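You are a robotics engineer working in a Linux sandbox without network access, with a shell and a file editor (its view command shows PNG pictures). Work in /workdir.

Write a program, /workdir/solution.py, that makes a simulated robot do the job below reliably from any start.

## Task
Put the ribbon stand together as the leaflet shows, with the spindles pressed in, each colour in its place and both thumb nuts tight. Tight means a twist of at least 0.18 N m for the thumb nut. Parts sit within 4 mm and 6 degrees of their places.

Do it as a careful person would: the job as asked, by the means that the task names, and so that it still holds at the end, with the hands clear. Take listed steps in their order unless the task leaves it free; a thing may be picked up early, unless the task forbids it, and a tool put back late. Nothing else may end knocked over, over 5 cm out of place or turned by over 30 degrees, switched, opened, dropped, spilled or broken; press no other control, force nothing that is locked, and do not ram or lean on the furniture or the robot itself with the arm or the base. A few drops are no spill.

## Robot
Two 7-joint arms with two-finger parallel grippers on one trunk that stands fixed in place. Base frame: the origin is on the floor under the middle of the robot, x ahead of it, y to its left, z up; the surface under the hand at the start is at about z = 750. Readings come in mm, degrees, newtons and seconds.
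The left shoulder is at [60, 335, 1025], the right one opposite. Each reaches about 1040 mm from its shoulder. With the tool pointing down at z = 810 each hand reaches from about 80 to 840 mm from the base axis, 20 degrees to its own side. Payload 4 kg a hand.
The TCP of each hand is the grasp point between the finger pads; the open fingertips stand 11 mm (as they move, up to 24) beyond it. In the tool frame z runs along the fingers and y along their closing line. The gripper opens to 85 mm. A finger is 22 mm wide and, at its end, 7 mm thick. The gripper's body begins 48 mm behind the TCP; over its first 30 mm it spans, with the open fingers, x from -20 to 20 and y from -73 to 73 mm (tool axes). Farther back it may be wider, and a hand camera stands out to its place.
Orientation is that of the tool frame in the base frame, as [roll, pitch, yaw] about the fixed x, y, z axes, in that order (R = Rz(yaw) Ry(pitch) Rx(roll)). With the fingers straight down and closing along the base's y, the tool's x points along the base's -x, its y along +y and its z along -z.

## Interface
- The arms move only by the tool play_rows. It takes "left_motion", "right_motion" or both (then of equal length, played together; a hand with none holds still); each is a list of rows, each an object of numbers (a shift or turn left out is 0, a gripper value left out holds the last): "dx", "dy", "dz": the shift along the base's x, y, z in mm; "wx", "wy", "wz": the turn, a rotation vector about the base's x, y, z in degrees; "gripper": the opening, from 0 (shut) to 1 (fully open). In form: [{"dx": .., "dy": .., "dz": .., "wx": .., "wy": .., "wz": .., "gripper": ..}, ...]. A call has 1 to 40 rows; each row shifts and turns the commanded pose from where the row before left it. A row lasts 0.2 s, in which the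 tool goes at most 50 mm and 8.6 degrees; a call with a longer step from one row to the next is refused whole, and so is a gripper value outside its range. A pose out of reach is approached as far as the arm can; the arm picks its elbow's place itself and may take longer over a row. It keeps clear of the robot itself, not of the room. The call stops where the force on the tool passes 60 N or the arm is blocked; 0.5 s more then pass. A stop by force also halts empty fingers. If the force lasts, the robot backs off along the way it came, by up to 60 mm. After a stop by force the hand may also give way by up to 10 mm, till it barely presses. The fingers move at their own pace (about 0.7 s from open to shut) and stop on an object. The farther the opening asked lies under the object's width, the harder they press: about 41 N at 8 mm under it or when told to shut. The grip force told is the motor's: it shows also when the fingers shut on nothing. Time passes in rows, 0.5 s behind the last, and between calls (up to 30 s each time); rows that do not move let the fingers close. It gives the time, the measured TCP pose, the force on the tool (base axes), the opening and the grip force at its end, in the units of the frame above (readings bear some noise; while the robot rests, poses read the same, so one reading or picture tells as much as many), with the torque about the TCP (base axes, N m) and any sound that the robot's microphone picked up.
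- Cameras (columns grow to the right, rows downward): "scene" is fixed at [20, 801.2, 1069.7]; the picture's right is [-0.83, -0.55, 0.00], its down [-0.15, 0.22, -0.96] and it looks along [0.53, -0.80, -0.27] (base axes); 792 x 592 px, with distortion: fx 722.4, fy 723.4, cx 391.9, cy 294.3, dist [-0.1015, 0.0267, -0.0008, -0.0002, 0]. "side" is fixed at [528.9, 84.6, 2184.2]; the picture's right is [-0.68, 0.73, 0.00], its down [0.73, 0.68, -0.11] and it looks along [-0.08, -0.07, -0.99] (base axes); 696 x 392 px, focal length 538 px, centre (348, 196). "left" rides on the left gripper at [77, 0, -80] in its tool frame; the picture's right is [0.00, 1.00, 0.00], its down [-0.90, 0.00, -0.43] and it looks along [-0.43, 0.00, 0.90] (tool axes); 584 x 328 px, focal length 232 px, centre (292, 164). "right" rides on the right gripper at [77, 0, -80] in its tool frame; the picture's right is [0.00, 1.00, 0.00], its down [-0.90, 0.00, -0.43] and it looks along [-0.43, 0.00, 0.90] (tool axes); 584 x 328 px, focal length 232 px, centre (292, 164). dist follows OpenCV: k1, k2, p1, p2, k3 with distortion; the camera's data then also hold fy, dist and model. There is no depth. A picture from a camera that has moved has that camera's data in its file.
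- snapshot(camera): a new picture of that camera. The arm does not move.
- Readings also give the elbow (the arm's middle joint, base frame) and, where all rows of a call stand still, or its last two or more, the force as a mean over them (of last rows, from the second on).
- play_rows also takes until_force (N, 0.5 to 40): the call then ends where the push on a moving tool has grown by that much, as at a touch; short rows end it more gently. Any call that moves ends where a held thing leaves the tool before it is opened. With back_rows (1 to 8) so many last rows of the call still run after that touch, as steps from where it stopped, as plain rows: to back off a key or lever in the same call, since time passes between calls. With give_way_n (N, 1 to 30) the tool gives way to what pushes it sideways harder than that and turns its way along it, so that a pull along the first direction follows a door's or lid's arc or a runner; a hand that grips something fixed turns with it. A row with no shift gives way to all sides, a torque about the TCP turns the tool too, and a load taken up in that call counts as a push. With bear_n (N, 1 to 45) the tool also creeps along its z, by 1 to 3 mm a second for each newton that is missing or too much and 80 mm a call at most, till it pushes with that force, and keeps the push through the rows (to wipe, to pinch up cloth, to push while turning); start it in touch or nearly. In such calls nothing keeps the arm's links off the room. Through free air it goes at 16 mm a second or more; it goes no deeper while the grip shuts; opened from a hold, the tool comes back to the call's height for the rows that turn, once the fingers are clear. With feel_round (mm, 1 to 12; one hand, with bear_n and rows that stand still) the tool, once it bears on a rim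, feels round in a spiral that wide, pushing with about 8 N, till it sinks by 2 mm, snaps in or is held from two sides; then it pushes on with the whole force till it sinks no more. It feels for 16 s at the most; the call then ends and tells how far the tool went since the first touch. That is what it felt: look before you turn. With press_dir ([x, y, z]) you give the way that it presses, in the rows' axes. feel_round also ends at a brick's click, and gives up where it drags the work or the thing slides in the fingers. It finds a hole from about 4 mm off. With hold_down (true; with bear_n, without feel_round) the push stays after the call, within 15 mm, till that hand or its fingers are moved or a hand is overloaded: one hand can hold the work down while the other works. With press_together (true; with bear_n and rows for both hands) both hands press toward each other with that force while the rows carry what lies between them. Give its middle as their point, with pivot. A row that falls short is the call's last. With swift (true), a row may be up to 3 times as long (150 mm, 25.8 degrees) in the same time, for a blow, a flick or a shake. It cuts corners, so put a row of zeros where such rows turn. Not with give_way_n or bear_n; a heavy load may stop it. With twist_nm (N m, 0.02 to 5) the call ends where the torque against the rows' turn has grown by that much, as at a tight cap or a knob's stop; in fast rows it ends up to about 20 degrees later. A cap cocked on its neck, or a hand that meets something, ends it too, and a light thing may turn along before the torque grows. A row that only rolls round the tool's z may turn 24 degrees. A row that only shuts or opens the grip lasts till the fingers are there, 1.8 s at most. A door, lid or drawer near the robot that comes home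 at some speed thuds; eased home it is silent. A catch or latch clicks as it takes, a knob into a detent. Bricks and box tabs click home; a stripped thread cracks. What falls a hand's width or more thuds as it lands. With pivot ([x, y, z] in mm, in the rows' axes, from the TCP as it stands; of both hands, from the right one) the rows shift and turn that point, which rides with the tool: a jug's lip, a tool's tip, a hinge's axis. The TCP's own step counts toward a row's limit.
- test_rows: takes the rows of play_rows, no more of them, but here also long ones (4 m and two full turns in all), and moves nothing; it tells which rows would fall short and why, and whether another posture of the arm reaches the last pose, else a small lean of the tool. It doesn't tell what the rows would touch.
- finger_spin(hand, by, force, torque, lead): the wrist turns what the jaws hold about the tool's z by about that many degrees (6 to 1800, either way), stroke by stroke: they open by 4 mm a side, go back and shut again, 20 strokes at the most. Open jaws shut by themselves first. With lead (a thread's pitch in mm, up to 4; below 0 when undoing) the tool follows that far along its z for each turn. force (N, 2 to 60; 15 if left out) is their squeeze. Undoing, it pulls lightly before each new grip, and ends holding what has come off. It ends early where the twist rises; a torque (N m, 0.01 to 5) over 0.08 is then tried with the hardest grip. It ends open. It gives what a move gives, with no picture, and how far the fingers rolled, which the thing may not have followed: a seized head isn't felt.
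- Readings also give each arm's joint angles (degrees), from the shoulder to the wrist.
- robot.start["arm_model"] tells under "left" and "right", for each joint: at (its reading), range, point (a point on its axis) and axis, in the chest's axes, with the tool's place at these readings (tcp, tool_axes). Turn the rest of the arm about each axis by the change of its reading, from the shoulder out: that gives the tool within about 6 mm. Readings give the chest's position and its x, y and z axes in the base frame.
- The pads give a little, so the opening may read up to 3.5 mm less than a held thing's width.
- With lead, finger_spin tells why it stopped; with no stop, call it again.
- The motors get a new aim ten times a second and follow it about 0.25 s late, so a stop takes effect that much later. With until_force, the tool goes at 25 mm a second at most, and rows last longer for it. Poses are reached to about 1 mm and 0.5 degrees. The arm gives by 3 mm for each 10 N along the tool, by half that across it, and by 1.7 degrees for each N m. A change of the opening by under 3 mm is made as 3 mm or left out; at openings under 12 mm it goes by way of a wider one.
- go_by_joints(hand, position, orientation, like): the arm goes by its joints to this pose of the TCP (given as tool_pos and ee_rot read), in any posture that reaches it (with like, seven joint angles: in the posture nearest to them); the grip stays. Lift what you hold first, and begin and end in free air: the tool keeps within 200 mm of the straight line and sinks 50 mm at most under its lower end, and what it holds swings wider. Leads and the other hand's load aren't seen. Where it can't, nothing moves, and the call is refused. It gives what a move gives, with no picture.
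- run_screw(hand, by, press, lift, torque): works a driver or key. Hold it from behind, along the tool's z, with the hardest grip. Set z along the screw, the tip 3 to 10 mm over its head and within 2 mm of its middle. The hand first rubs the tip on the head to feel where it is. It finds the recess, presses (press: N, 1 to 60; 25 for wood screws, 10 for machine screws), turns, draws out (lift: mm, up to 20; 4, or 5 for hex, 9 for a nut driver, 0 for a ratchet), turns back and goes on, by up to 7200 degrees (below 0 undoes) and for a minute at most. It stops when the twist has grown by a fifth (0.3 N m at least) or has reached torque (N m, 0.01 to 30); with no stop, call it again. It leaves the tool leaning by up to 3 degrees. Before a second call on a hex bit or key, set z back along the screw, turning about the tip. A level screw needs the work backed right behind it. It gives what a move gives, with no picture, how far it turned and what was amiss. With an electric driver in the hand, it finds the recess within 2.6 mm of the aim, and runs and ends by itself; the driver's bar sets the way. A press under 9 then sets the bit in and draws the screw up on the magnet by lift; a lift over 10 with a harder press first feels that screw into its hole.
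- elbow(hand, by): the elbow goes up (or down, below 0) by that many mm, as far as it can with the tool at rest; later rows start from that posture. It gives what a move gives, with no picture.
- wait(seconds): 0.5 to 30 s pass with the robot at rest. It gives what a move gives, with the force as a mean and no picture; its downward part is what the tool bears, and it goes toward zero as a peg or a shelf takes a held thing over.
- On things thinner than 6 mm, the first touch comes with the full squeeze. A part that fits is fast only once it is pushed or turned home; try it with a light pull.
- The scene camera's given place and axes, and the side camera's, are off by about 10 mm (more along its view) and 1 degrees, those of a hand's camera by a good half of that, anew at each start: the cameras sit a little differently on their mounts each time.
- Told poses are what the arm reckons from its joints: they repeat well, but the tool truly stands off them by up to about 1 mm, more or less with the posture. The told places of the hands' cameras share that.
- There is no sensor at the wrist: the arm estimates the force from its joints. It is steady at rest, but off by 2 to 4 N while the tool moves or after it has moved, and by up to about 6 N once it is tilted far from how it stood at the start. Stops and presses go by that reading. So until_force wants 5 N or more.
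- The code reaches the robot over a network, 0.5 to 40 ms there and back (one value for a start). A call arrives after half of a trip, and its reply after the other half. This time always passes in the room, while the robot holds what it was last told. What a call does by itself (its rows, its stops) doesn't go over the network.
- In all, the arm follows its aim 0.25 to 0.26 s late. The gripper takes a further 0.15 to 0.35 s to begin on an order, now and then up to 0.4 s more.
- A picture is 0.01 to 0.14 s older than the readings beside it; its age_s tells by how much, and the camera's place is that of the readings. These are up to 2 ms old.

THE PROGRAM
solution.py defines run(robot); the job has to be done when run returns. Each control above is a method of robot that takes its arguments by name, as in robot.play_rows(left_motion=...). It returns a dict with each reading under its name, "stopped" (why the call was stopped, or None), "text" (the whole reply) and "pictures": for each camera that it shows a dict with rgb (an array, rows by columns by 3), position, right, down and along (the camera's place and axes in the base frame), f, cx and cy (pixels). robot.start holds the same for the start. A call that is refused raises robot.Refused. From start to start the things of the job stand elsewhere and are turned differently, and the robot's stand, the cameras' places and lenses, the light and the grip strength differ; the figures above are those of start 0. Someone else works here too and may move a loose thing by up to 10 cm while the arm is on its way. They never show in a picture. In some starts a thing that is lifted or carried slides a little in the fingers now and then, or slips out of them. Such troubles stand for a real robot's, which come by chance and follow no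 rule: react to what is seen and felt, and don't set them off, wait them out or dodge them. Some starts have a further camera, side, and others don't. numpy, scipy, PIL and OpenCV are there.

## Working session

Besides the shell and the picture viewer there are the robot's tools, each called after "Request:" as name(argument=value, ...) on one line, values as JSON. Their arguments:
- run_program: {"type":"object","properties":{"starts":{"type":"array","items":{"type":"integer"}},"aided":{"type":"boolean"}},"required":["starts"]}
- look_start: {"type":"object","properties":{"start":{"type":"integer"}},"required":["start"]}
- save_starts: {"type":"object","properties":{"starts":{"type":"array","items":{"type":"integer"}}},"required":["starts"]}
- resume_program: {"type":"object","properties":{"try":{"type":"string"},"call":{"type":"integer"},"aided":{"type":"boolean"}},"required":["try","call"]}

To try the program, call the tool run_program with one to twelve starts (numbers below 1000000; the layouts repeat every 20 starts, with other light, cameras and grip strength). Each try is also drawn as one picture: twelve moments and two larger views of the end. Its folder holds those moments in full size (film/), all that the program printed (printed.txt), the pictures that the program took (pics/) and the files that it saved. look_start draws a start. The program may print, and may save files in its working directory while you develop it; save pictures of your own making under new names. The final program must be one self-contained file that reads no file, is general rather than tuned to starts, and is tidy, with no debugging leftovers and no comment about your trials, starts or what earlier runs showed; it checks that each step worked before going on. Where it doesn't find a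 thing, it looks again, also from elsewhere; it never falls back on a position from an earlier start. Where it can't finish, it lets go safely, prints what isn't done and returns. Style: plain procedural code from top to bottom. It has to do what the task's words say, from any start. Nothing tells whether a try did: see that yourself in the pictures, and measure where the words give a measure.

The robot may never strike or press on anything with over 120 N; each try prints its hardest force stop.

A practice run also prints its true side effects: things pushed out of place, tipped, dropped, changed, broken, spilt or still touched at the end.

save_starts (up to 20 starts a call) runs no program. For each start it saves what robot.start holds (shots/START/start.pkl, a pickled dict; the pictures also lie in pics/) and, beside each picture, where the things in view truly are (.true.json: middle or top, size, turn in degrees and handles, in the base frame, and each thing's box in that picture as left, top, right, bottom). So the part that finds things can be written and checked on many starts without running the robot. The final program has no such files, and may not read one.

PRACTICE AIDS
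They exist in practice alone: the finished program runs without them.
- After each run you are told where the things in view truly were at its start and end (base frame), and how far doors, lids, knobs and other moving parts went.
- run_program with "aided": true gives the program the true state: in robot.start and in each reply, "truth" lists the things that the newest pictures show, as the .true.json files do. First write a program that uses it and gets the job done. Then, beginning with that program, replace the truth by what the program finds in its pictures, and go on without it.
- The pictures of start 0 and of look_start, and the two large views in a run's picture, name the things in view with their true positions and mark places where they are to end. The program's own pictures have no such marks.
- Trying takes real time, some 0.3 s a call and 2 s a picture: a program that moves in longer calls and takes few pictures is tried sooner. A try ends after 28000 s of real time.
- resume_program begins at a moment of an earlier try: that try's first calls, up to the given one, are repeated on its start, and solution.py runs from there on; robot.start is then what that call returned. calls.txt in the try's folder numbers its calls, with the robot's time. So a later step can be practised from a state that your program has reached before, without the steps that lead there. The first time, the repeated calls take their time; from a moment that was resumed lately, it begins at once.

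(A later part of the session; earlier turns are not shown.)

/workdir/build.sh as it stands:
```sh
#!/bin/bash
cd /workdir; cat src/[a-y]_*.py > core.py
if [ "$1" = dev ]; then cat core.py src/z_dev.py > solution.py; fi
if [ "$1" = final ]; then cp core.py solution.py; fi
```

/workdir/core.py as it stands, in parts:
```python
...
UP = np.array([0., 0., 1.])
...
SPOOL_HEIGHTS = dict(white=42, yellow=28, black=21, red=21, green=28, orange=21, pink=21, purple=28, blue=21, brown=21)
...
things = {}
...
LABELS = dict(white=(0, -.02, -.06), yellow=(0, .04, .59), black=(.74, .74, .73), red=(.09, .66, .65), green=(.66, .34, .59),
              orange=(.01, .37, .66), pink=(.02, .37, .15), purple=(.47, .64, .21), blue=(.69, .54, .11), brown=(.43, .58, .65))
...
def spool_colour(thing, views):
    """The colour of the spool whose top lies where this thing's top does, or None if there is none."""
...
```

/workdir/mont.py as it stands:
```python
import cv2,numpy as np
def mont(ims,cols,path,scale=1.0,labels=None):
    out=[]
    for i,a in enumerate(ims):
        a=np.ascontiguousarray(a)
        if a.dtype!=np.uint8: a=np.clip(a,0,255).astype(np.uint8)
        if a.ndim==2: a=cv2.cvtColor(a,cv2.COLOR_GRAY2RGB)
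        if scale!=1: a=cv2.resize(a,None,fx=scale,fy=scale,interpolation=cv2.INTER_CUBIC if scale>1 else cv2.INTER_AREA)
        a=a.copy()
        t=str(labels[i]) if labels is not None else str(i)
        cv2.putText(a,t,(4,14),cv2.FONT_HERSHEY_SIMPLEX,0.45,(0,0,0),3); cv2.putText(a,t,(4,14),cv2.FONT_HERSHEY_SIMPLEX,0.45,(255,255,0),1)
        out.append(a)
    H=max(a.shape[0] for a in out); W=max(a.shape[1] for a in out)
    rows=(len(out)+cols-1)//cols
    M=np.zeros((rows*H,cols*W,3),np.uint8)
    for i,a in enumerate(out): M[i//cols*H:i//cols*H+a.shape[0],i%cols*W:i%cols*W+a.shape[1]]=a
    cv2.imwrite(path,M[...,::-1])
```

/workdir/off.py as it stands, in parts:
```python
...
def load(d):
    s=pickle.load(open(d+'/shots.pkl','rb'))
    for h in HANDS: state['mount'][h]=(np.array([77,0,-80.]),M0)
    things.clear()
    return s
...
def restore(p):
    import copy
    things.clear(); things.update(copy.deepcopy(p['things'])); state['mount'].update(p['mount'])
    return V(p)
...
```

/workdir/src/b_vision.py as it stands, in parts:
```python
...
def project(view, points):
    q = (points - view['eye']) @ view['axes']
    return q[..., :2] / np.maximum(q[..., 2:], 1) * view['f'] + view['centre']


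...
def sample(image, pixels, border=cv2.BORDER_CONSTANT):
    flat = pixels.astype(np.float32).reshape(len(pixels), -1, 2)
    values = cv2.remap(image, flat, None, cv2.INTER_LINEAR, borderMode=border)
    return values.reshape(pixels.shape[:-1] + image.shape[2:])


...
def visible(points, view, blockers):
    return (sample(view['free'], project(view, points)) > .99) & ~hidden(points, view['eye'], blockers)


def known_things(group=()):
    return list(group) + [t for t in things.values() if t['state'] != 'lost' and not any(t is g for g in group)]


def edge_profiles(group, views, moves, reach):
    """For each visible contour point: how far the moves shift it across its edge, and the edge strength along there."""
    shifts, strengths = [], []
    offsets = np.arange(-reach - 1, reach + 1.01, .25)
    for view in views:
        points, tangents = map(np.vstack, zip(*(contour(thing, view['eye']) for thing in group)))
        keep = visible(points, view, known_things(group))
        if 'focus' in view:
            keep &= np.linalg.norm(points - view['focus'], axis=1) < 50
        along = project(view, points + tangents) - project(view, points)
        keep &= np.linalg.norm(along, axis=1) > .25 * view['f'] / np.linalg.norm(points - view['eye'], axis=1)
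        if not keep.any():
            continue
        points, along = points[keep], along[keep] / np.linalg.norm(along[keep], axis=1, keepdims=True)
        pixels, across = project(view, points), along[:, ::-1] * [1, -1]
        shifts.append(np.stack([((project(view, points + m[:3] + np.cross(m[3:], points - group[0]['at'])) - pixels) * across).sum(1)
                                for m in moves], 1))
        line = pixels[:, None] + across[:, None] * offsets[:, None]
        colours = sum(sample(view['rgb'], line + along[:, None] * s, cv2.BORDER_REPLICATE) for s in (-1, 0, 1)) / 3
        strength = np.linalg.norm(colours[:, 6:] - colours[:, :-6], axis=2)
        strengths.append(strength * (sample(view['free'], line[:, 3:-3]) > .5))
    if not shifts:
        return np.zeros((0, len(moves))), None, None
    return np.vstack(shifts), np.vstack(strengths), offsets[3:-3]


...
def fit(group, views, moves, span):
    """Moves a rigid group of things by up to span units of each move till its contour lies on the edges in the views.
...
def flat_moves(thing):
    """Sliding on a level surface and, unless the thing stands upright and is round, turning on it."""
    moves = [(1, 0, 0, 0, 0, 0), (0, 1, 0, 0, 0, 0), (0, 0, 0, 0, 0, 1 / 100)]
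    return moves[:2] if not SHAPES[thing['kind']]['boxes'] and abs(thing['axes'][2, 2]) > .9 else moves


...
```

```bash
cd /workdir && cat src/z_dev.py; cat off.py; cat lg.sh
```

```text
# ---- development logging (not part of the final program)
import pickle as _pickle, time as _time, traceback as _tb, copy as _copy
np.set_printoptions(precision=1, suppress=True, linewidth=200)
_L, _S = [], []
def _log(*a):
    _L.append(f"{state['reading']['clock']:7.1f} " + ' '.join(map(str, a)))
def _wrap(name, before=None, after=None):
    f = globals()[name]
    def g(*a, **k):
        if before: before(*a, **k)
        r = f(*a, **k)
        if after: after(r, *a, **k)
        return r
    globals()[name] = g
def _extra():
    r = state['reading']
    return ' '.join(l for l in r['text'].split('\n') if not l.startswith(('clock', 'left_', 'right_', 'chest', 'left joints', 'right joints')))[:200]
def _moved(r, hand, poses, **k):
    rd = state['reading']
    _log('  move', hand[0], poses[-1], 'err', measured(hand) - poses[-1], 'F', rd[hand + '_ft_force'], 'o', opening(hand), 'el', np.round(rd[hand + '_joint angles']).astype(int), k.get('until_force', ''), _extra())
_wrap('move', after=_moved)
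_wrap('plain_posture', after=lambda r, h, p: _moved(r, h, [p]))
_wrap('set_fingers', after=lambda r, h, w: _log('  fingers', h[0], w, '->', opening(h), 'Tz', state['reading'][h + '_torque'][2], _extra()))
_wrap('bear', after=lambda r, h, f, **k: _log('  bear', h[0], f, k, r, measured(h), _extra()))
def _truth(thing):
    key = {'stand': 'base', 'bar': 'top bar'}.get(thing['kind'], thing['kind'])
    ts = [t for t in state.get('truth') or [] if key in t['name']]
    if not ts or 'at' not in thing: return ''
    h = {'stand': 137, 'spindle': 119, 'bar': 12, 'guide': 40}.get(thing['kind']) or SPOOL_HEIGHTS.get(thing['kind'], 14)
    c = thing['at'] + thing['axes'][:, 2] * h / 2
    t = min(ts, key=lambda t: np.linalg.norm(c - t['centre']))
    return f"vs truth {c - t['centre']} tilt {t.get('tilt')}"
def _look(hand):
    r = state['robot'].snapshot(camera=hand)
    p = r['pictures'][hand]
    state['truth'] = r.get('truth')
    _S.append(dict(p, cam=hand, truth=r.get('truth'), pose=measured(hand), opening=opening(hand), things=_copy.deepcopy(things), mount=dict(state['mount']), clock=state['reading']['clock'], tag=_tb.extract_stack()[-2].name))
    _log('  look', len(_S) - 1, hand[0], _S[-1]['tag'])
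    return make_view(hand, p, measured(hand), opening(hand))
look = _look
_Q = [None]
_wrap('fit', after=lambda r, *a: _Q.__setitem__(0, f'q{r[0]:.2f} n{r[1]}'))
def _tilt(t): return round(math.degrees(math.acos(min(1, t['axes'][2, 2]))), 1)
_wrap('spot', after=lambda r, t, *a: _log(' spot', t['name'], r, t.get('at'), f"q{t.get('quality', 0):.2f}", _Q[0], _truth(t)))
_wrap('spot_stand', after=lambda r, v: _log(' stand', r, things['stand']['at'], round(heading(things['stand']['axes'][:, 0]), 2), _Q[0], _truth(things['stand'])))
_G = [None]
_wrap('spot_in_hand', before=lambda t, v: _G.__setitem__(0, t['at']), after=lambda r, t, v: _log(' inhand', t['name'], r, 'shift', (t['at'] - _G[0]) @ tool_axes(v['pose']), 'tilt', _tilt(t), _Q[0], _truth(t)))
_wrap('calibrate', after=lambda r, h, v: _log(' calibrate', h, round(r, 2), state['mount'][h][0]))
_wrap('choose_grip', after=lambda r, t: _log('PLAN', t['name'], r))
_wrap('survey', after=lambda r: _log('SURVEY', r, [(t['name'], t['at'].round(), round(t['quality'], 2)) for t in things.values() if 'at' in t]))
_wrap('search', before=lambda t: _log('SEARCH', t['name']))
_wrap('take', after=lambda r, t, p: _log('TAKE', t['name'], t['state']))
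_wrap('place', after=lambda r, t, p: _log('PLACE', t['name'], t['state'], t.get('snapped', '')))
_wrap('seen_seated', after=lambda r, t, h: _log('SEATED', t['name'], r, _Q[0], _truth(t)))
_wrap('spin_upright', after=lambda r, t, h: _log(' spin', r, measured(h), _extra()))
_wrap('tighten', after=lambda r, t: _log('TIGHT', t['name'], r))
_run = run
def run(robot):
    try:
        _run(robot)
    except BaseException:
        _L.append(_tb.format_exc()); print(_tb.format_exc()[-600:])
    open('log.txt', 'w').write('\n'.join(_L) + '\n')
    _pickle.dump(_S, open('shots.pkl', 'wb'))
    print('clock', state['reading']['clock'], 'pictures', len(_S))
import pickle,glob,time,numpy as np,cv2
from core import *
import core
from mont import mont
np.set_printoptions(precision=2,suppress=True,linewidth=170)
a=np.arcsin(.43); M0=np.array([[0,1,0],[-np.cos(a),0,-np.sin(a)],[-np.sin(a),0,np.cos(a)]]).T
def load(d):
    s=pickle.load(open(d+'/shots.pkl','rb'))
    for h in HANDS: state['mount'][h]=(np.array([77,0,-80.]),M0)
    things.clear()
    return s
def V(p): return make_view(p['cam'],p,p['pose'],p['opening'])
def truth(s):
    T={}
    for p in s:
        for t in p['truth'] or []: T[t['name'],tuple(t['centre'])]=t
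    return list(T.values())
def draw(v,group,scale=2,blockers=None):
    im=cv2.resize(v['rgb'].clip(0,255).astype(np.uint8),None,fx=scale,fy=scale,interpolation=cv2.INTER_CUBIC)
    cs,_=cv2.findContours((cv2.resize(v['free'],None,fx=scale,fy=scale)>.5).astype(np.uint8),cv2.RETR_LIST,cv2.CHAIN_APPROX_SIMPLE); cv2.drawContours(im,cs,-1,(255,0,255),1)
    for t in group:
        P,_=contour(t,v['eye']); k=visible(P,v,known_things(group))
        for q in project(v,P[k]): cv2.circle(im,tuple((((q+.5)*scale-.5)*16).round().astype(int)),12,(0,255,255),-1,cv2.LINE_AA,4)
    return im
def restore(p):
    import copy
    things.clear(); things.update(copy.deepcopy(p['things'])); state['mount'].update(p['mount'])
    return V(p)
def crop(v,group,point,half=45,scale=6,gamma=1,raw=None):
    c=project(v,point).round().astype(int)
    src=v['rgb'] if raw is None else raw.astype(np.float32)
    im=cv2.getRectSubPix((255*(src/255).clip(0,1)**gamma).astype(np.uint8),(2*half+1,2*half+1),tuple(map(float,c)))
    im=cv2.resize(im,None,fx=scale,fy=scale,interpolation=cv2.INTER_CUBIC)
    for t in group:
        P,_=contour(t,v['eye']); k=visible(P,v,known_things(group))
        for q in project(v,P[k])-c+half: cv2.circle(im,tuple((((q+.5)*scale-.5)*16).round().astype(int)),20,(255,0,0),-1,cv2.LINE_AA,4)
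    return im
#!/bin/bash
# compact view of a log: lg.sh dir from to
sed -n "${2:-1},${3:-9999}p" $1/log.txt | sed -E 's/ el \[[^]]*\]//; s/stopped in row [0-9]+ \((left|right) hand\): /STOP /; s/the force on the tool changed.*/force/; s/array|np.float64//g; s/ +/ /g; s/\[ /[/g; s/\. / /g' | cut -c1-${W:-190}
```

```bash
cd /workdir && python - <<'E'
import re
s=open('src/b_vision.py').read()
s=s.replace("""        if 'focus' in view:
            keep &= np.linalg.norm(points - view['focus'], axis=1) < 50
""","")
open('src/b_vision.py','w').write(s)
E
./build.sh; cat t25.py; cat mont.py; ls runs; ls runs/014_start41
```

```text
from off import *
ims=[]
for d,name in (('runs/014_start41','white'),('runs/014_start52','red'),('runs/014_start44','orange')):
    s=load(d); i=[i for i,p in enumerate(s) if p['tag']=='take'][-1]
    v=restore(s[i]); t=things[name]; tr=dict(t); t['state']='lost'
    q=fit([tr],[v],flat_moves(tr),4); print(d,i,q,tr['at']-t['at'],spool_colour(tr,[v]))
    h=SPOOL_HEIGHTS[name]
    for r in (25,15,3): print(r,[np.percentile(c,[30,50],axis=0).round().tolist() for c in colours_at(tr,ring(0,0,h,r),[v])])
    ims.append(draw(v,[tr],2)[100:,250:920])
mont(ims,3,'v/m.png')
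import cv2,numpy as np
def mont(ims,cols,path,scale=1.0,labels=None):
    out=[]
    for i,a in enumerate(ims):
        a=np.ascontiguousarray(a)
        if a.dtype!=np.uint8: a=np.clip(a,0,255).astype(np.uint8)
        if a.ndim==2: a=cv2.cvtColor(a,cv2.COLOR_GRAY2RGB)
        if scale!=1: a=cv2.resize(a,None,fx=scale,fy=scale,interpolation=cv2.INTER_CUBIC if scale>1 else cv2.INTER_AREA)
        a=a.copy()
        t=str(labels[i]) if labels is not None else str(i)
        cv2.putText(a,t,(4,14),cv2.FONT_HERSHEY_SIMPLEX,0.45,(0,0,0),3); cv2.putText(a,t,(4,14),cv2.FONT_HERSHEY_SIMPLEX,0.45,(255,255,0),1)
        out.append(a)
    H=max(a.shape[0] for a in out); W=max(a.shape[1] for a in out)
    rows=(len(out)+cols-1)//cols
    M=np.zeros((rows*H,cols*W,3),np.uint8)
    for i,a in enumerate(out): M[i//cols*H:i//cols*H+a.shape[0],i%cols*W:i%cols*W+a.shape[1]]=a
    cv2.imwrite(path,M[...,::-1])
002_start0
003_start0
004_start0
005_start0
006_start0
007_start0
008_start0
009_start0
010_start0
011_start21
011_start23
011_start24
011_start26
011_start31
011_start32
011_start33
011_start38
012_start40
012_start41
012_start51
013_start40
013_start41
013_start43
013_start44
013_start51
013_start52
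014_start40
014_start41
014_start43
014_start44
014_start51
014_start52
calls.txt
film
film.png
log.txt
pics
printed.txt
shots.pkl
solution.py
```

```bash
cd /workdir && python t25.py
```

```text
runs/014_start41 60 (0.7873080865325464, 66) [ 0.25 -0.27  0.  ] None
25 [[[158.0, 141.0, 119.0], [176.0, 156.0, 131.0]]]
15 [[[139.0, 130.0, 121.0], [175.0, 162.0, 149.0]]]
3 [[[16.0, 9.0, 4.0], [21.0, 13.0, 6.0]]]
runs/014_start52 72 (0.922150119908013, 120) [-0.41 -0.08  0.  ] None
25 [[[202.0, 199.0, 173.0], [209.0, 206.0, 181.0]]]
15 [[[123.0, 32.0, 32.0], [135.0, 40.0, 39.0]]]
3 [[[9.0, 7.0, 5.0], [19.0, 13.0, 7.0]]]
runs/014_start44 80 (0.8618473333942359, 120) [ 0.15 -0.44  0.  ] None
25 [[[156.0, 155.0, 142.0], [163.0, 165.0, 152.0]]]
15 [[[123.0, 61.0, 21.0], [132.0, 66.0, 26.0]]]
3 [[[11.0, 7.0, 5.0], [16.0, 11.0, 6.0]]]
```

View /workdir/v/m.png

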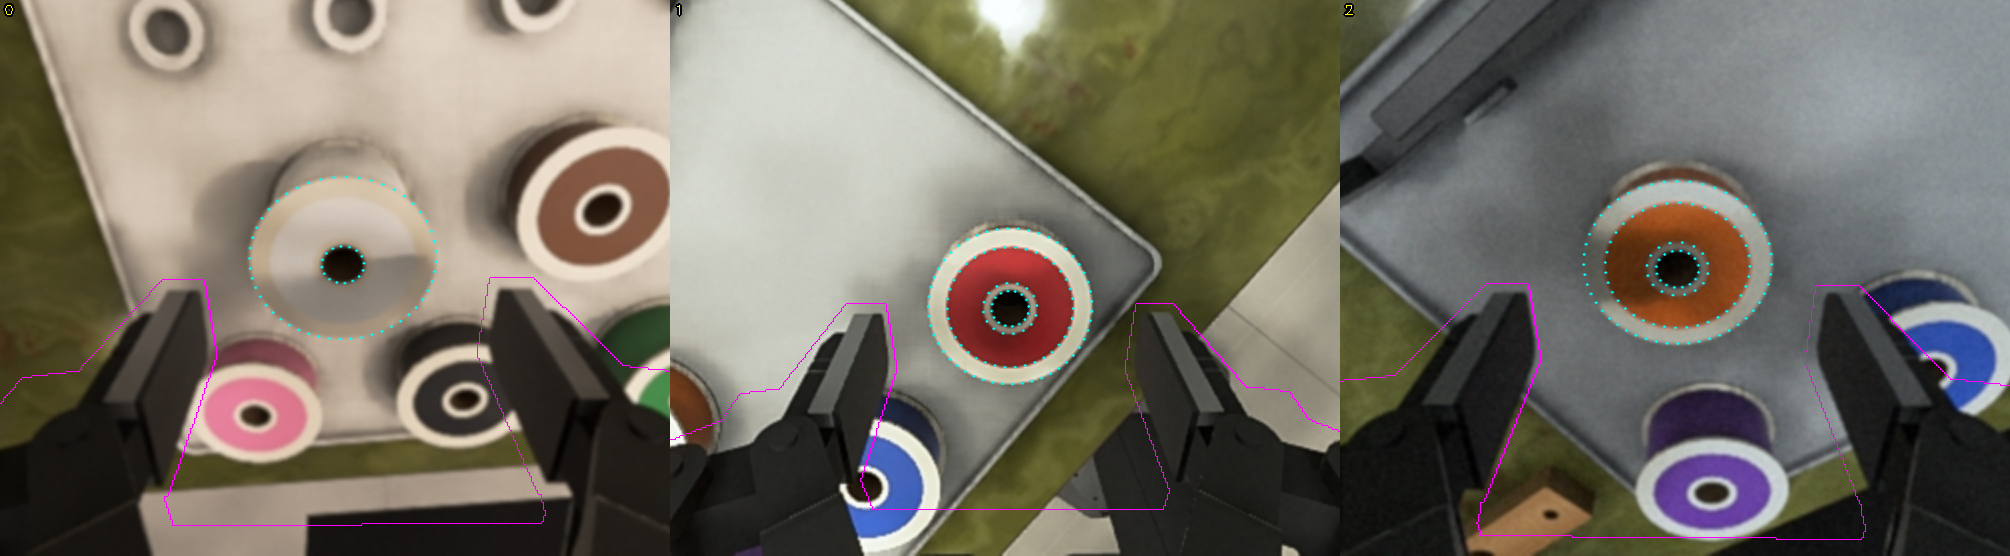

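```bash
cd /workdir && cat > t29.py <<'E'
from off import *
import copy
out=[]
for d in sorted(glob.glob('runs/013_*')+glob.glob('runs/014_*')):
    s=load(d); final=s[-1]['mount']
    for i,p in enumerate(s):
        p=dict(p,mount=final); v=restore(p)
        for t in p['truth'] or []:
            c=[k for k in SPOOL_HEIGHTS if k in t['name'] and 'spool' in t['name']]
            if not c: continue
            c=c[0]; h=SPOOL_HEIGHTS[c]
            if things[c]['state']=='held': continue
            tr=dict(kind=c,at=np.array(t['centre'],float)-UP*h/2,axes=np.eye(3),state=things[c]['state'])
            old=things[c]['state']; things[c]['state']='lost'
            q,n=fit([tr],[v],flat_moves(tr),1)
            if q>.35 and n>20:
                a=np.linspace(0,2*np.pi,36,endpoint=False)
                S={};K={}
                for r in (3,7.8,12,15,18.5,24.8):
                    P=tr['at']+np.c_[r*np.cos(a),r*np.sin(a),h+0*a]
                    S[r]=sample(v['rgb'],project(v,P)); K[r]=visible(P,v,known_things([tr]))
                out.append(dict(d=d,i=i,c=c,q=q,n=n,S=S,K=K,dist=np.linalg.norm(tr['at']+UP*h-v['eye']),state=old,tag=p['tag'],old=spool_colour(tr,[v])))
            things[c]['state']=old
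    print(d,len(out),flush=True)
pickle.dump(out,open('col.pkl','wb'))
E
time python t29.py; python -c "
import pickle
s=pickle.load(open('/workdir/runs/014_start40/shots.pkl','rb'))
print(s[20]['truth'][:3])"
```

```text
runs/013_start40 103
runs/013_start41 248
runs/013_start43 349
runs/013_start44 454
runs/013_start51 559
runs/013_start52 690
runs/014_start40 980
runs/014_start41 1286
runs/014_start43 1593
runs/014_start44 1959
runs/014_start51 2277
runs/014_start52 2602
[{'name': 'ribbon stand base', 'centre': [515.0, 0.0, 818.0], 'size': [290.0, 110.0, 137.0], 'yaw': -90.0, 'tilt': 0, 'foot_top_z': [750.0, 887.0]}, {'name': 'white ribbon spool', 'centre': [462.0, 359.0, 775.0], 'size': [56.0, 56.0, 42.0], 'yaw': -90.0, 'tilt': 0, 'foot_top_z': [754.0, 796.0]}, {'name': 'red ribbon spool', 'centre': [380.0, -403.0, 764.0], 'size': [56.0, 56.0, 21.0], 'yaw': -90.0, 'tilt': 0, 'foot_top_z': [754.0, 775.0]}]
real	0m53.635s
user	0m53.631s
sys	0m0.135s
```

```bash
cd /workdir && cat > t30.py <<'E'
import pickle,numpy as np,collections
from core import LABELS
np.set_printoptions(precision=2,suppress=True,linewidth=170)
D=pickle.load(open('col.pkl','rb'))
D=[d for d in D if d['dist']<450]
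print(len(D),'old',collections.Counter('ok' if d['old']==d['c'] else 'none' if d['old'] is None else 'WRONG' for d in D))
for c in LABELS:
    R=[];F=[]
    for d in D:
        if d['c']!=c: continue
        k=d['K'][18.5]&d['K'][24.8]
        if k.mean()<.3: continue
        R.append(np.median(d['S'][18.5][k]/(d['S'][24.8][k]+1),0)); F.append(np.median(d['S'][24.8][k],0))
    R=np.array(R);F=np.array(F)
    print(c,len(R),'ratio',*np.percentile(R,[1,50,99],axis=0),'chroma',*np.percentile(R/R.max(1,keepdims=True),[1,50,99],axis=0),'white',np.percentile(F.min(1)/F.max(1),[0,1]),np.percentile(F.min(1),[0,1]))
E
python t30.py
```

```text
2332 old Counter({'ok': 1992, 'none': 337, 'WRONG': 3})
white 177 ratio [0.96 0.92 0.99] [1.   1.02 1.08] [1.02 1.05 1.14] chroma [0.88 0.9  0.98] [0.93 0.94 1.  ] [0.98 0.98 1.  ] white [0.58 0.72] [ 60.63 111.4 ]
yellow 88 ratio [0.7  0.84 0.25] [0.99 0.94 0.4 ] [1.01 0.99 0.72] chroma [0.76 0.86 0.25] [1.   0.95 0.41] [1.   1.   0.73] white [0.71 0.73] [51.37 56.29]
black 207 ratio [0.2 0.2 0.2] [0.26 0.25 0.25] [0.38 0.37 0.36] chroma [0.91 0.92 0.87] [1.   0.96 0.96] [1. 1. 1.] white [0.81 0.81] [151.32 172.96]
red 134 ratio [0.7  0.21 0.24] [0.9  0.32 0.32] [0.96 0.44 0.43] chroma [1.   0.29 0.31] [1.   0.35 0.36] [1.   0.48 0.46] white [0.67 0.81] [ 83.69 153.04]
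green 268 ratio [0.25 0.54 0.33] [0.35 0.64 0.39] [0.45 0.79 0.48] chroma [0.45 1.   0.52] [0.52 1.   0.6 ] [0.64 1.   0.7 ] white [0.78 0.79] [ 73.22 143.77]
orange 242 ratio [0.88 0.44 0.18] [0.97 0.62 0.34] [0.99 0.81 0.53] chroma [1.   0.49 0.2 ] [1.   0.64 0.35] [1.   0.83 0.54] white [0.83 0.84] [143.2  148.78]
pink 211 ratio [0.82 0.49 0.6 ] [0.97 0.61 0.79] [1.   0.8  0.91] chroma [1.   0.58 0.73] [1.   0.64 0.82] [1.   0.8  0.91] white [0.74 0.77] [126.45 145.02]
purple 264 ratio [0.38 0.26 0.55] [0.53 0.36 0.75] [0.7  0.47 0.86] chroma [0.65 0.4  1.  ] [0.72 0.48 1.  ] [0.83 0.62 1.  ] white [0.77 0.81] [105.32 152.75]
blue 199 ratio [0.23 0.38 0.78] [0.32 0.46 0.87] [0.48 0.6  0.93] chroma [0.27 0.45 1.  ] [0.37 0.53 1.  ] [0.54 0.67 1.  ] white [0.78 0.84] [ 93.3  178.81]
brown 320 ratio [0.44 0.31 0.23] [0.55 0.38 0.31] [0.72 0.5  0.39] chroma [1.   0.65 0.44] [1.   0.71 0.56] [1.   0.78 0.65] white [0.79 0.81] [118.11 155.95]
```

```bash
cd /workdir && cat > t31.py <<'E'
import pickle,numpy as np,collections,itertools
np.set_printoptions(precision=2,suppress=True,linewidth=170)
D=pickle.load(open('col.pkl','rb'))
D=[d for d in D if d['dist']<450]
X=[]
for d in D:
    k=d['K'][18.5]&d['K'][24.8]
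    if k.mean()<.3: continue
    X.append((d,np.median(d['S'][18.5][k]/(d['S'][24.8][k]+1),0)))
L={c:1-np.median([r for d,r in X if d['c']==c],0) for c in {d['c'] for d in D}}
print({c:tuple(v.round(2).tolist()) for c,v in L.items()})
for gl,sh in (((.65,1.25),(1,1.01)),((.55,1.25),(.9,1.01)),((.6,1.2),(.85,1.06)),((.6,1.2),(.8,1.01))):
    M={c:np.array([s*(1-g*l) for g in np.arange(*gl,.05) for s in np.arange(*sh,.05)]) for c,l in L.items()}
    own=[];other=[];bad=[]
    for d,r in X:
        m={c:np.linalg.norm(M[c]-r,axis=1).min() for c in L}
        o=m.pop(d['c']); b=min(m,key=m.get); own.append(o); other.append(m[b])
        if m[b]<o+.03 or o>.13: bad.append((d['d'][5:],d['i'],d['c'],b,round(o,2),round(m[b],2),r,round(d['q'],2),d['n'],d['tag']))
    print(gl,sh,'own',np.percentile(own,[50,95,99,100]),'other',np.percentile(other,[0,1,5,50]),len(bad))
    if gl==(.6,1.2) and sh[0]==.85:
        for b in bad: print(b)
E
python t31.py
```

```text
{'blue': (0.6800000071525574, 0.5400000214576721, 0.12999999523162842), 'pink': (0.029999999329447746, 0.38999998569488525, 0.20999999344348907), 'red': (0.10000000149011612, 0.6800000071525574, 0.6800000071525574), 'green': (0.6499999761581421, 0.36000001430511475, 0.6100000143051147), 'orange': (0.029999999329447746, 0.3799999952316284, 0.6600000262260437), 'yellow': (0.009999999776482582, 0.05999999865889549, 0.6000000238418579), 'purple': (0.4699999988079071, 0.6399999856948853, 0.25), 'black': (0.7400000095367432, 0.75, 0.75), 'brown': (0.44999998807907104, 0.6200000047683716, 0.6899999976158142), 'white': (-0.0, -0.019999999552965164, -0.07999999821186066)}
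(0.65, 1.25) (1, 1.01) own [0.03 0.09 0.18 0.67] other [0.04 0.12 0.15 0.23] 52
(0.55, 1.25) (0.9, 1.01) own [0.02 0.08 0.11 0.59] other [0.02 0.1  0.14 0.21] 26
(0.6, 1.2) (0.85, 1.06) own [0.02 0.07 0.09 0.55] other [0.02 0.1  0.14 0.2 ] 22
('013_start40', 5, 'orange', 'yellow', np.float64(0.08), np.float64(0.08), array([0.98, 0.84, 0.57], dtype=float32), 0.85, 120, 'look_round')
('013_start40', 7, 'orange', 'yellow', np.float64(0.08), np.float64(0.1), array([0.98, 0.82, 0.52], dtype=float32), 0.85, 120, 'look_round')
('014_start40', 5, 'orange', 'yellow', np.float64(0.08), np.float64(0.09), array([0.98, 0.82, 0.54], dtype=float32), 0.9, 120, 'look_round')
('014_start40', 7, 'orange', 'yellow', np.float64(0.08), np.float64(0.1), array([0.97, 0.8 , 0.5 ], dtype=float32), 0.86, 120, 'look_round')
('014_start40', 29, 'orange', 'yellow', np.float64(0.07), np.float64(0.1), array([0.96, 0.79, 0.5 ], dtype=float32), 0.77, 108, 'line_up')
('014_start40', 30, 'orange', 'yellow', np.float64(0.07), np.float64(0.1), array([0.96, 0.79, 0.51], dtype=float32), 0.76, 116, 'look_round')
('014_start40', 47, 'brown', 'red', np.float64(0.08), np.float64(0.11), array([0.72, 0.51, 0.4 ], dtype=float32), 0.88, 47, 'take')
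('014_start40', 68, 'brown', 'red', np.float64(0.09), np.float64(0.1), array([0.74, 0.54, 0.42], dtype=float32), 0.87, 101, 'line_up')
('014_start40', 70, 'brown', 'red', np.float64(0.09), np.float64(0.1), array([0.74, 0.53, 0.41], dtype=float32), 0.8, 105, 'look_round')
('014_start40', 71, 'brown', 'red', np.float64(0.11), np.float64(0.11), array([0.73, 0.49, 0.36], dtype=float32), 0.79, 91, 'take')
('014_start43', 78, 'pink', 'red', np.float64(0.06), np.float64(0.09), array([0.94, 0.6 , 0.7 ], dtype=float32), 0.88, 50, 'look_round')
('014_start51', 77, 'pink', 'red', np.float64(0.07), np.float64(0.08), array([0.92, 0.59, 0.67], dtype=float32), 0.94, 51, 'look_round')
('014_start51', 81, 'pink', 'red', np.float64(0.07), np.float64(0.09), array([0.8 , 0.48, 0.59], dtype=float32), 0.9, 51, 'look_round')
('014_start51', 86, 'pink', 'red', np.float64(0.11), np.float64(0.06), array([0.77, 0.49, 0.55], dtype=float32), 0.83, 52, 'look_round')
('014_start51', 87, 'white', 'red', np.float64(0.43), np.float64(0.07), array([0.81, 0.56, 0.59], dtype=float32), 0.57, 24, 'take')
('014_start51', 87, 'red', 'pink', np.float64(0.23), np.float64(0.04), array([1.01, 0.72, 0.83], dtype=float32), 0.61, 35, 'take')
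('014_start51', 87, 'yellow', 'green', np.float64(0.25), np.float64(0.08), array([0.63, 0.9 , 0.65], dtype=float32), 0.46, 40, 'take')
('014_start51', 87, 'green', 'purple', np.float64(0.34), np.float64(0.02), array([0.55, 0.37, 0.72], dtype=float32), 0.51, 35, 'take')
('014_start51', 89, 'yellow', 'green', np.float64(0.26), np.float64(0.15), array([0.71, 0.93, 0.75], dtype=float32), 0.47, 42, 'look_round')
('014_start51', 89, 'green', 'purple', np.float64(0.35), np.float64(0.03), array([0.5 , 0.32, 0.64], dtype=float32), 0.56, 34, 'look_round')
('014_start51', 89, 'blue', 'brown', np.float64(0.55), np.float64(0.03), array([0.46, 0.33, 0.22], dtype=float32), 0.63, 29, 'look_round')
('014_start51', 90, 'white', 'pink', np.float64(0.12), np.float64(0.07), array([0.97, 0.83, 0.89], dtype=float32), 0.58, 21, 'look_round')
(0.6, 1.2) (0.8, 1.01) own [0.02 0.08 0.1  0.51] other [0.02 0.1  0.13 0.2 ] 36
```

```bash
cd /workdir && cat > t32.py <<'E'
import pickle,numpy as np,collections,itertools,colorsys
np.set_printoptions(precision=2,suppress=True,linewidth=170)
D=pickle.load(open('col.pkl','rb'))
D=[d for d in D if d['dist']<450 and not (d['d'].endswith('014_start51') and d['i']>86)]
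X=[]
for d in D:
    k=d['K'][18.5]&d['K'][24.8]
    if k.mean()<.3: continue
    r=np.median(d['S'][18.5][k]/(d['S'][24.8][k]+1),0)
    X.append((d,np.array(colorsys.rgb_to_hsv(*r))*[360,1,1]))
L={}
for c in sorted({d['c'] for d in D}):
    H=np.array([r for d,r in X if d['c']==c]); 
    if c=='red': H[:,0]=(H[:,0]+180)%360-180
    print(c,len(H),*np.percentile(H,[0,1,50,99,100],axis=0).T); L[c]=np.median(H,0)
E
python t32.py
```

```text
black 207 [  0.63   3.16  66.41 358.7  359.8 ] [0.01 0.01 0.05 0.13 0.13] [0.2  0.21 0.26 0.38 0.4 ]
blue 198 [216.66 220.84 224.91 226.87 228.15] [0.46 0.47 0.63 0.73 0.73] [0.74 0.78 0.87 0.93 0.94]
brown 319 [15.53 16.52 20.87 25.57 26.23] [0.31 0.35 0.44 0.56 0.56] [0.39 0.44 0.55 0.72 0.74]
green 266 [123.23 123.5  128.04 139.2  139.96] [0.36 0.37 0.48 0.55 0.57] [0.53 0.55 0.64 0.79 0.81]
orange 242 [19.72 20.65 26.97 38.38 40.12] [0.42 0.46 0.65 0.8  0.8 ] [0.86 0.88 0.97 0.99 1.01]
pink 210 [322.49 323.07 329.34 342.73 346.77] [0.15 0.2  0.36 0.42 0.43] [0.77 0.82 0.97 1.   1.03]
purple 262 [261.31 261.96 268.27 276.23 277.45] [0.37 0.38 0.51 0.6  0.6 ] [0.49 0.56 0.75 0.86 0.86]
red 133 [-4.   -3.75 -0.47  1.7   1.78] [0.53 0.55 0.65 0.71 0.71] [0.69 0.7  0.9  0.95 0.96]
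white 175 [217.15 219.61 224.89 231.46 233.09] [0.03 0.03 0.08 0.12 0.12] [1.02 1.03 1.08 1.14 1.15]
yellow 86 [47.48 47.92 55.18 60.09 60.09] [0.28 0.28 0.6  0.75 0.75] [0.94 0.97 0.99 1.01 1.04]
```

```bash
cd /workdir && wc runs/009_start0/printed.txt runs/010_start0/printed.txt runs/008_start0/printed.txt; cut -c1-200 runs/010_start0/printed.txt | tail -60; grep -n "def run" -A70 runs/010_start0/solution.py | tail -75
```

```text
  149  3154 17994 runs/009_start0/printed.txt
  136  2774 15669 runs/010_start0/printed.txt
   52  1361  8106 runs/008_start0/printed.txt
  337  7289 41769 total
318.5 stroke -70 -80 [532.3, 132.3, 902.9] [-179.9, 0.2, -79.9] F [0.9, 0.7, 0.0] T [-0.24, -0.01, -0.07] o 25.9 41.1  
319.2 stroke -80 -90 [532.3, 132.3, 902.8] [-179.9, 0.3, -89.7] F [-0.3, 0.2, -1.1] T [-0.01, -0.18, 0.1] o 25.9 40.7  
319.9 stroke -90 -100 [532.4, 132.3, 902.8] [-179.9, 0.3, -100.0] F [0.8, -0.5, -0.5] T [-0.1, 0.0, 0.16] o 25.9 40.5  
320.7 stroke -100 -110 [532.4, 132.2, 902.8] [-179.9, 0.3, -110.0] F [0.5, -0.4, 0.4] T [0.09, -0.02, -0.04] o 25.9 40.9  
321.4 stroke -110 -120 [532.4, 132.2, 902.8] [-179.9, 0.3, -119.5] F [1.3, -0.3, 0.8] T [-0.04, 0.21, 0.04] o 25.9 41.0  
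322.1 stroke -120 -130 [532.4, 132.2, 902.7] [-179.9, 0.3, -129.6] F [0.9, -0.3, -1.0] T [0.03, 0.0, 0.03] o 25.9 41.5  
323.6 stroke -130 -140 [532.5, 132.3, 902.5] [180.0, -0.1, -139.6] F [0.5, 0.0, -1.3] T [0.08, 0.04, 0.08] o 25.6 40.2  
324.3 stroke -140 -150 [532.7, 132.2, 902.6] [179.9, 0.0, -149.4] F [3.6, -0.4, -0.1] T [-0.11, 0.07, 0.12] o 25.2 40.7  
326.2 grip 33 [531.5, 131.6, 903.3] [179.9, 0.0, -149.9] F [1.6, 2.1, 0.3] T [-0.58, 0.3, 0.12] o 32.8 0.0  
330.8 stroke -150 110 [532.3, 132.1, 903.9] [179.8, 0.2, 110.3] F [0.2, 0.4, -1.5] T [-0.07, -0.01, -0.09] o 32.8 0.1  
331.9 grip 0 [532.3, 132.1, 903.8] [179.9, 0.2, 110.2] F [0.4, 0.6, -2.3] T [-0.1, 0.03, -0.06] o 25.6 40.8  
332.7 stroke 110 100 [532.3, 131.9, 903.7] [179.9, 0.2, 100.9] F [-0.3, 0.7, 3.1] T [-0.19, -0.02, 0.25] o 25.9 40.4  
333.4 stroke 100 90 [532.3, 132.0, 903.6] [-180.0, 0.2, 90.4] F [0.3, -0.6, -1.8] T [0.11, -0.08, 0.06] o 25.6 40.5  
334.1 stroke 90 80 [532.3, 132.1, 903.5] [180.0, 0.2, 80.8] F [1.1, -0.4, -1.1] T [0.08, 0.08, 0.43] o 25.2 41.2  
334.9 stroke 80 70 [532.4, 132.4, 903.5] [-180.0, 0.2, 71.2] F [-0.4, -0.4, -2.2] T [0.0, -0.46, 0.33] o 25.6 40.3  
335.6 stroke 70 60 [532.2, 132.2, 903.4] [-179.9, 0.2, 60.6] F [0.0, -0.4, -0.4] T [0.15, -0.16, 0.24] o 25.9 40.5  
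336.3 stroke 60 50 [532.3, 131.9, 902.9] [-179.8, 0.1, 50.1] F [1.0, -0.9, 0.9] T [0.31, 0.17, 0.28] o 25.2 40.4  
337.8 stroke 50 40 [532.3, 131.9, 902.4] [-179.8, 0.1, 40.6] F [0.4, -0.8, -2.0] T [0.01, -0.08, 0.53] o 25.6 40.4  
total 2255
338.8 wait [532.3, 131.9, 902.4] [-179.8, 0.1, 40.5] F [-0.5, -1.0, -2.7] T [0.07, -0.09, 0.42] o 25.6 40.7  
341.1 grip 33 [532.2, 131.9, 901.2] [-179.8, 0.1, 40.5] F [0.5, -0.4, 0.9] T [-0.03, 0.01, 0.1] o 33.1 0.1  
342.1 wait [532.2, 131.9, 901.2] [-179.8, 0.1, 40.5] F [0.6, -0.5, 0.7] T [-0.01, 0.03, 0.11] o 33.1 0.0  
343.0 stroke 40 60 [532.2, 132.2, 904.0] [-180.0, -0.1, 60.2] F [-1.0, 0.3, -0.1] T [-0.21, -0.09, 0.02] o 33.1 0.1  
344.1 grip 0 [532.4, 132.2, 903.9] [-180.0, -0.1, 60.2] F [0.1, -0.8, -0.5] T [-0.07, -0.16, 0.0] o 25.9 40.9  
345.1 wait [532.4, 132.2, 903.9] [-180.0, -0.1, 60.2] F [1.4, -0.8, -0.5] T [-0.09, 0.06, -0.04] o 25.9 40.7  
345.8 stroke 60 59 [532.3, 132.1, 903.9] [-180.0, -0.2, 59.6] F [2.3, 0.1, -1.4] T [-0.13, -0.09, 0.21] o 25.9 40.7  
346.6 stroke 59 58 [532.2, 131.9, 903.9] [180.0, -0.2, 58.5] F [0.6, -0.6, -2.1] T [-0.14, 0.07, 0.17] o 25.9 40.7  
347.3 stroke 58 57 [532.2, 131.9, 903.9] [180.0, -0.2, 57.8] F [0.7, -0.3, -2.1] T [-0.21, 0.17, 0.14] o 25.9 40.4  
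348.0 stroke 57 56 [532.2, 131.8, 903.9] [-179.9, -0.2, 56.6] F [-0.8, -0.8, -1.7] T [-0.11, -0.07, 0.18] o 25.9 41.0  
348.7 stroke 56 55 [532.2, 131.8, 903.9] [-179.9, -0.2, 55.8] F [1.2, -0.2, -3.5] T [-0.18, 0.03, 0.2] o 25.9 41.0  
349.5 stroke 55 54 [532.2, 131.8, 903.8] [-179.9, -0.2, 54.4] F [-1.0, -1.0, -1.7] T [-0.07, -0.37, 0.16] o 25.6 40.6  
350.2 stroke 54 53 [532.2, 131.8, 903.8] [-179.9, -0.2, 53.5] F [-1.6, -0.5, -0.4] T [-0.01, -0.51, 0.21] o 25.6 40.9  
350.9 stroke 53 52 [532.2, 131.9, 903.8] [-179.9, -0.2, 52.5] F [0.3, -0.6, -2.4] T [-0.1, -0.32, 0.17] o 25.6 41.4  
351.6 stroke 52 51 [532.3, 132.0, 903.8] [-179.9, -0.2, 51.4] F [0.2, -0.1, -0.7] T [-0.27, -0.12, 0.19] o 25.6 40.3  
352.4 stroke 51 50 [532.3, 132.0, 903.8] [-179.9, -0.2, 50.3] F [0.2, 0.7, -1.2] T [-0.22, -0.02, 0.07] o 25.6 40.3  
353.1 stroke 50 49 [532.3, 132.0, 903.8] [-179.9, -0.2, 49.4] F [-0.5, 0.7, -1.4] T [-0.2, -0.19, 0.17] o 25.6 40.9  
353.8 stroke 49 48 [532.4, 132.0, 903.8] [-179.9, -0.2, 48.5] F [0.5, 0.2, -1.5] T [-0.11, 0.01, 0.23] o 25.2 41.1  
354.6 stroke 48 43 [532.5, 132.2, 903.8] [-179.9, -0.2, 43.8] F [3.0, 0.8, -1.8] T [-0.09, 0.17, 0.32] o 25.2 40.9  
355.3 stroke 43 38 [531.9, 131.7, 903.8] [-179.8, 0.1, 38.9] F [1.2, 0.0, -0.8] T [-0.03, 0.06, 0.42] o 25.6 40.4  
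356.0 stroke 38 33 [531.8, 131.9, 903.9] [-179.8, 0.1, 33.9] F [1.3, -1.4, -0.8] T [0.21, 0.25, 0.29] o 25.9 40.9  
356.7 stroke 33 28 [532.0, 132.0, 903.9] [-179.8, 0.1, 28.7] F [-1.0, -0.4, -0.5] T [-0.13, -0.21, 0.23] o 25.9 40.3  
357.4 stroke 28 23 [531.8, 132.0, 903.9] [-179.8, 0.2, 23.2] F [0.2, 0.2, 0.5] T [-0.06, 0.0, 0.18] o 25.6 40.7  
358.2 stroke 23 18 [532.1, 132.2, 903.9] [-179.8, 0.1, 18.5] F [0.3, -0.5, -1.7] T [-0.11, 0.07, 0.08] o 25.2 40.4  
358.9 stroke 18 13 [532.0, 132.2, 903.9] [-179.8, 0.2, 13.7] F [0.7, -1.1, 1.1] T [0.06, 0.15, 0.31] o 25.2 41.0  
359.6 stroke 13 8 [532.0, 132.2, 903.8] [-179.9, 0.2, 9.1] F [-0.3, -1.5, -1.7] T [0.05, -0.07, 0.58] o 25.6 40.8  
360.4 stroke 8 3 [532.1, 132.2, 903.8] [-179.8, 0.1, 3.8] F [1.4, -0.5, -0.9] T [-0.12, 0.08, 0.45] o 25.9 40.4  
361.1 stroke 3 -2 [531.9, 132.3, 903.7] [-179.7, 0.2, -1.3] F [0.4, -2.2, -1.0] T [0.27, -0.2, 0.38] o 25.9 40.5  
361.8 stroke -2 -7 [531.9, 132.3, 903.4] [-179.9, 0.0, -6.6] F [0.1, -0.2, -0.8] T [0.06, -0.05, 0.28] o 25.6 40.5  
362.5 stroke -7 -12 [531.9, 132.1, 903.0] [-179.8, -0.1, -11.9] F [-0.2, -0.7, -0.3] T [0.06, -0.14, 0.16] o 25.2 40.3  
364.0 stroke -12 -17 [532.0, 132.1, 902.8] [180.0, 0.3, -16.2] F [-0.1, -0.5, -2.6] T [0.19, -0.27, 0.27] o 25.2 40.8  
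364.7 stroke -17 -22 [532.1, 132.2, 902.6] [179.9, -0.1, -21.1] F [0.8, -1.4, -2.6] T [0.03, -0.09, 0.49] o 25.6 40.6  
365.5 stroke -22 -27 [532.1, 132.1, 902.1] [180.0, 0.0, -26.2] F [-0.4, -1.0, -4.9] T [0.07, -0.11, 0.42] o 25.6 41.2  
366.2 stroke -27 -32 [531.9, 132.2, 902.1] [180.0, 0.1, -31.1] F [0.7, -1.7, -6.4] T [0.33, 0.21, 0.24] o 25.9 41.1  
366.9 stroke -32 -37 [532.1, 132.2, 902.0] [-179.9, 0.2, -36.6] F [-0.1, -0.8, -5.9] T [0.12, -0.03, 0.06] o 25.6 40.9  
367.6 stroke -37 -42 [532.0, 132.4, 902.1] [-179.9, 0.2, -41.6] F [0.8, 0.2, -7.5] T [0.01, 0.14, 0.04] o 25.6 40.9  
368.7 wait [532.1, 132.4, 902.1] [-179.9, 0.3, -41.7] F [0.9, 0.4, -7.1] T [0.18, 0.1, -0.1] o 25.6 40.7  
371.0 grip 33 [531.9, 132.5, 901.1] [-179.9, 0.2, -41.7] F [0.1, -0.5, -0.7] T [-0.01, -0.06, 0.06] o 33.1 0.1  
372.0 wait [531.9, 132.5, 901.2] [-179.9, 0.2, -41.7] F [0.3, -0.4, -0.7] T [-0.04, -0.03, 0.05] o 33.1 0.1  
372.9 move [531.9, 132.5, 971.2] [532.3, 131.8, 973.8] [-179.8, 0.1, -41.7] F [-1.3, -0.1, -0.3] T [-0.11, -0.23, -0.03] o 33.1 0.0  
[([515.0, 0.0, 818.0], 0, -90.0, [750.0, 887.0])]
35:def run(robot):
36-  try:
37-    begin(robot); h='left'
38-    c=np.array([533,132,pose(h)[0][2]-.5]); y=-45
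39-    S['cmd'][h]=(np.array([533,132,pose(h)[0][2]]),ori(-45))
40-    def stroke(y0,y1,dz,step=22,**k):
41-        n=math.ceil(abs(y1-y0)/step)
42-        r=note(robot.play_rows(left_motion=[{'wz':(y1-y0)/n,'dz':dz/n}]*n,**k),h,f'stroke {y0} {y1}')
43-        return r
44-    tot=0
45-    for k in range(7):
46-        stroke(y,-150,(-150-y)/360); tot+=y+150; snap(h,f'turn {tot}')
47-        grip(h,33); stroke(-150,110,0); y=110; grip(h,0)
48-    print('total',tot)
49-    hit=False
50-    for k in range(4):
51-        for j in range(26):
52-            r=stroke(y,y-10,-10/360,step=10); y-=10; tot+=10
53-            if r['left_torque'][2]>.45 or 'crack' in r['text']: hit=True; break
54-        if hit: break
55-        grip(h,33); stroke(-150,110,0); y=110; grip(h,0)
56-    print('total',tot)
57-    note(robot.wait(seconds=.5),h,'wait')
58-    grip(h,33); note(robot.wait(seconds=.5),h,'wait'); snap(h,'tight')
59-    stroke(y,60,0); y=60; grip(h,0); note(robot.wait(seconds=.5),h,'wait')
60-    for k in range(30):
61-        r=stroke(y,y-(1 if k<12 else 5),0); y-=1 if k<12 else 5
62-        if 'crack' in r['text']: break
63-    note(robot.wait(seconds=.5),h,'wait')
64-    grip(h,33); note(robot.wait(seconds=.5),h,'wait'); snap(h,'tight')
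65-    S['cmd'][h]=pose(h)
66-    move(h,pose(h)[0]+[0,0,70]); snap(h,'after'); truth('base')
67-  finally: save()
```

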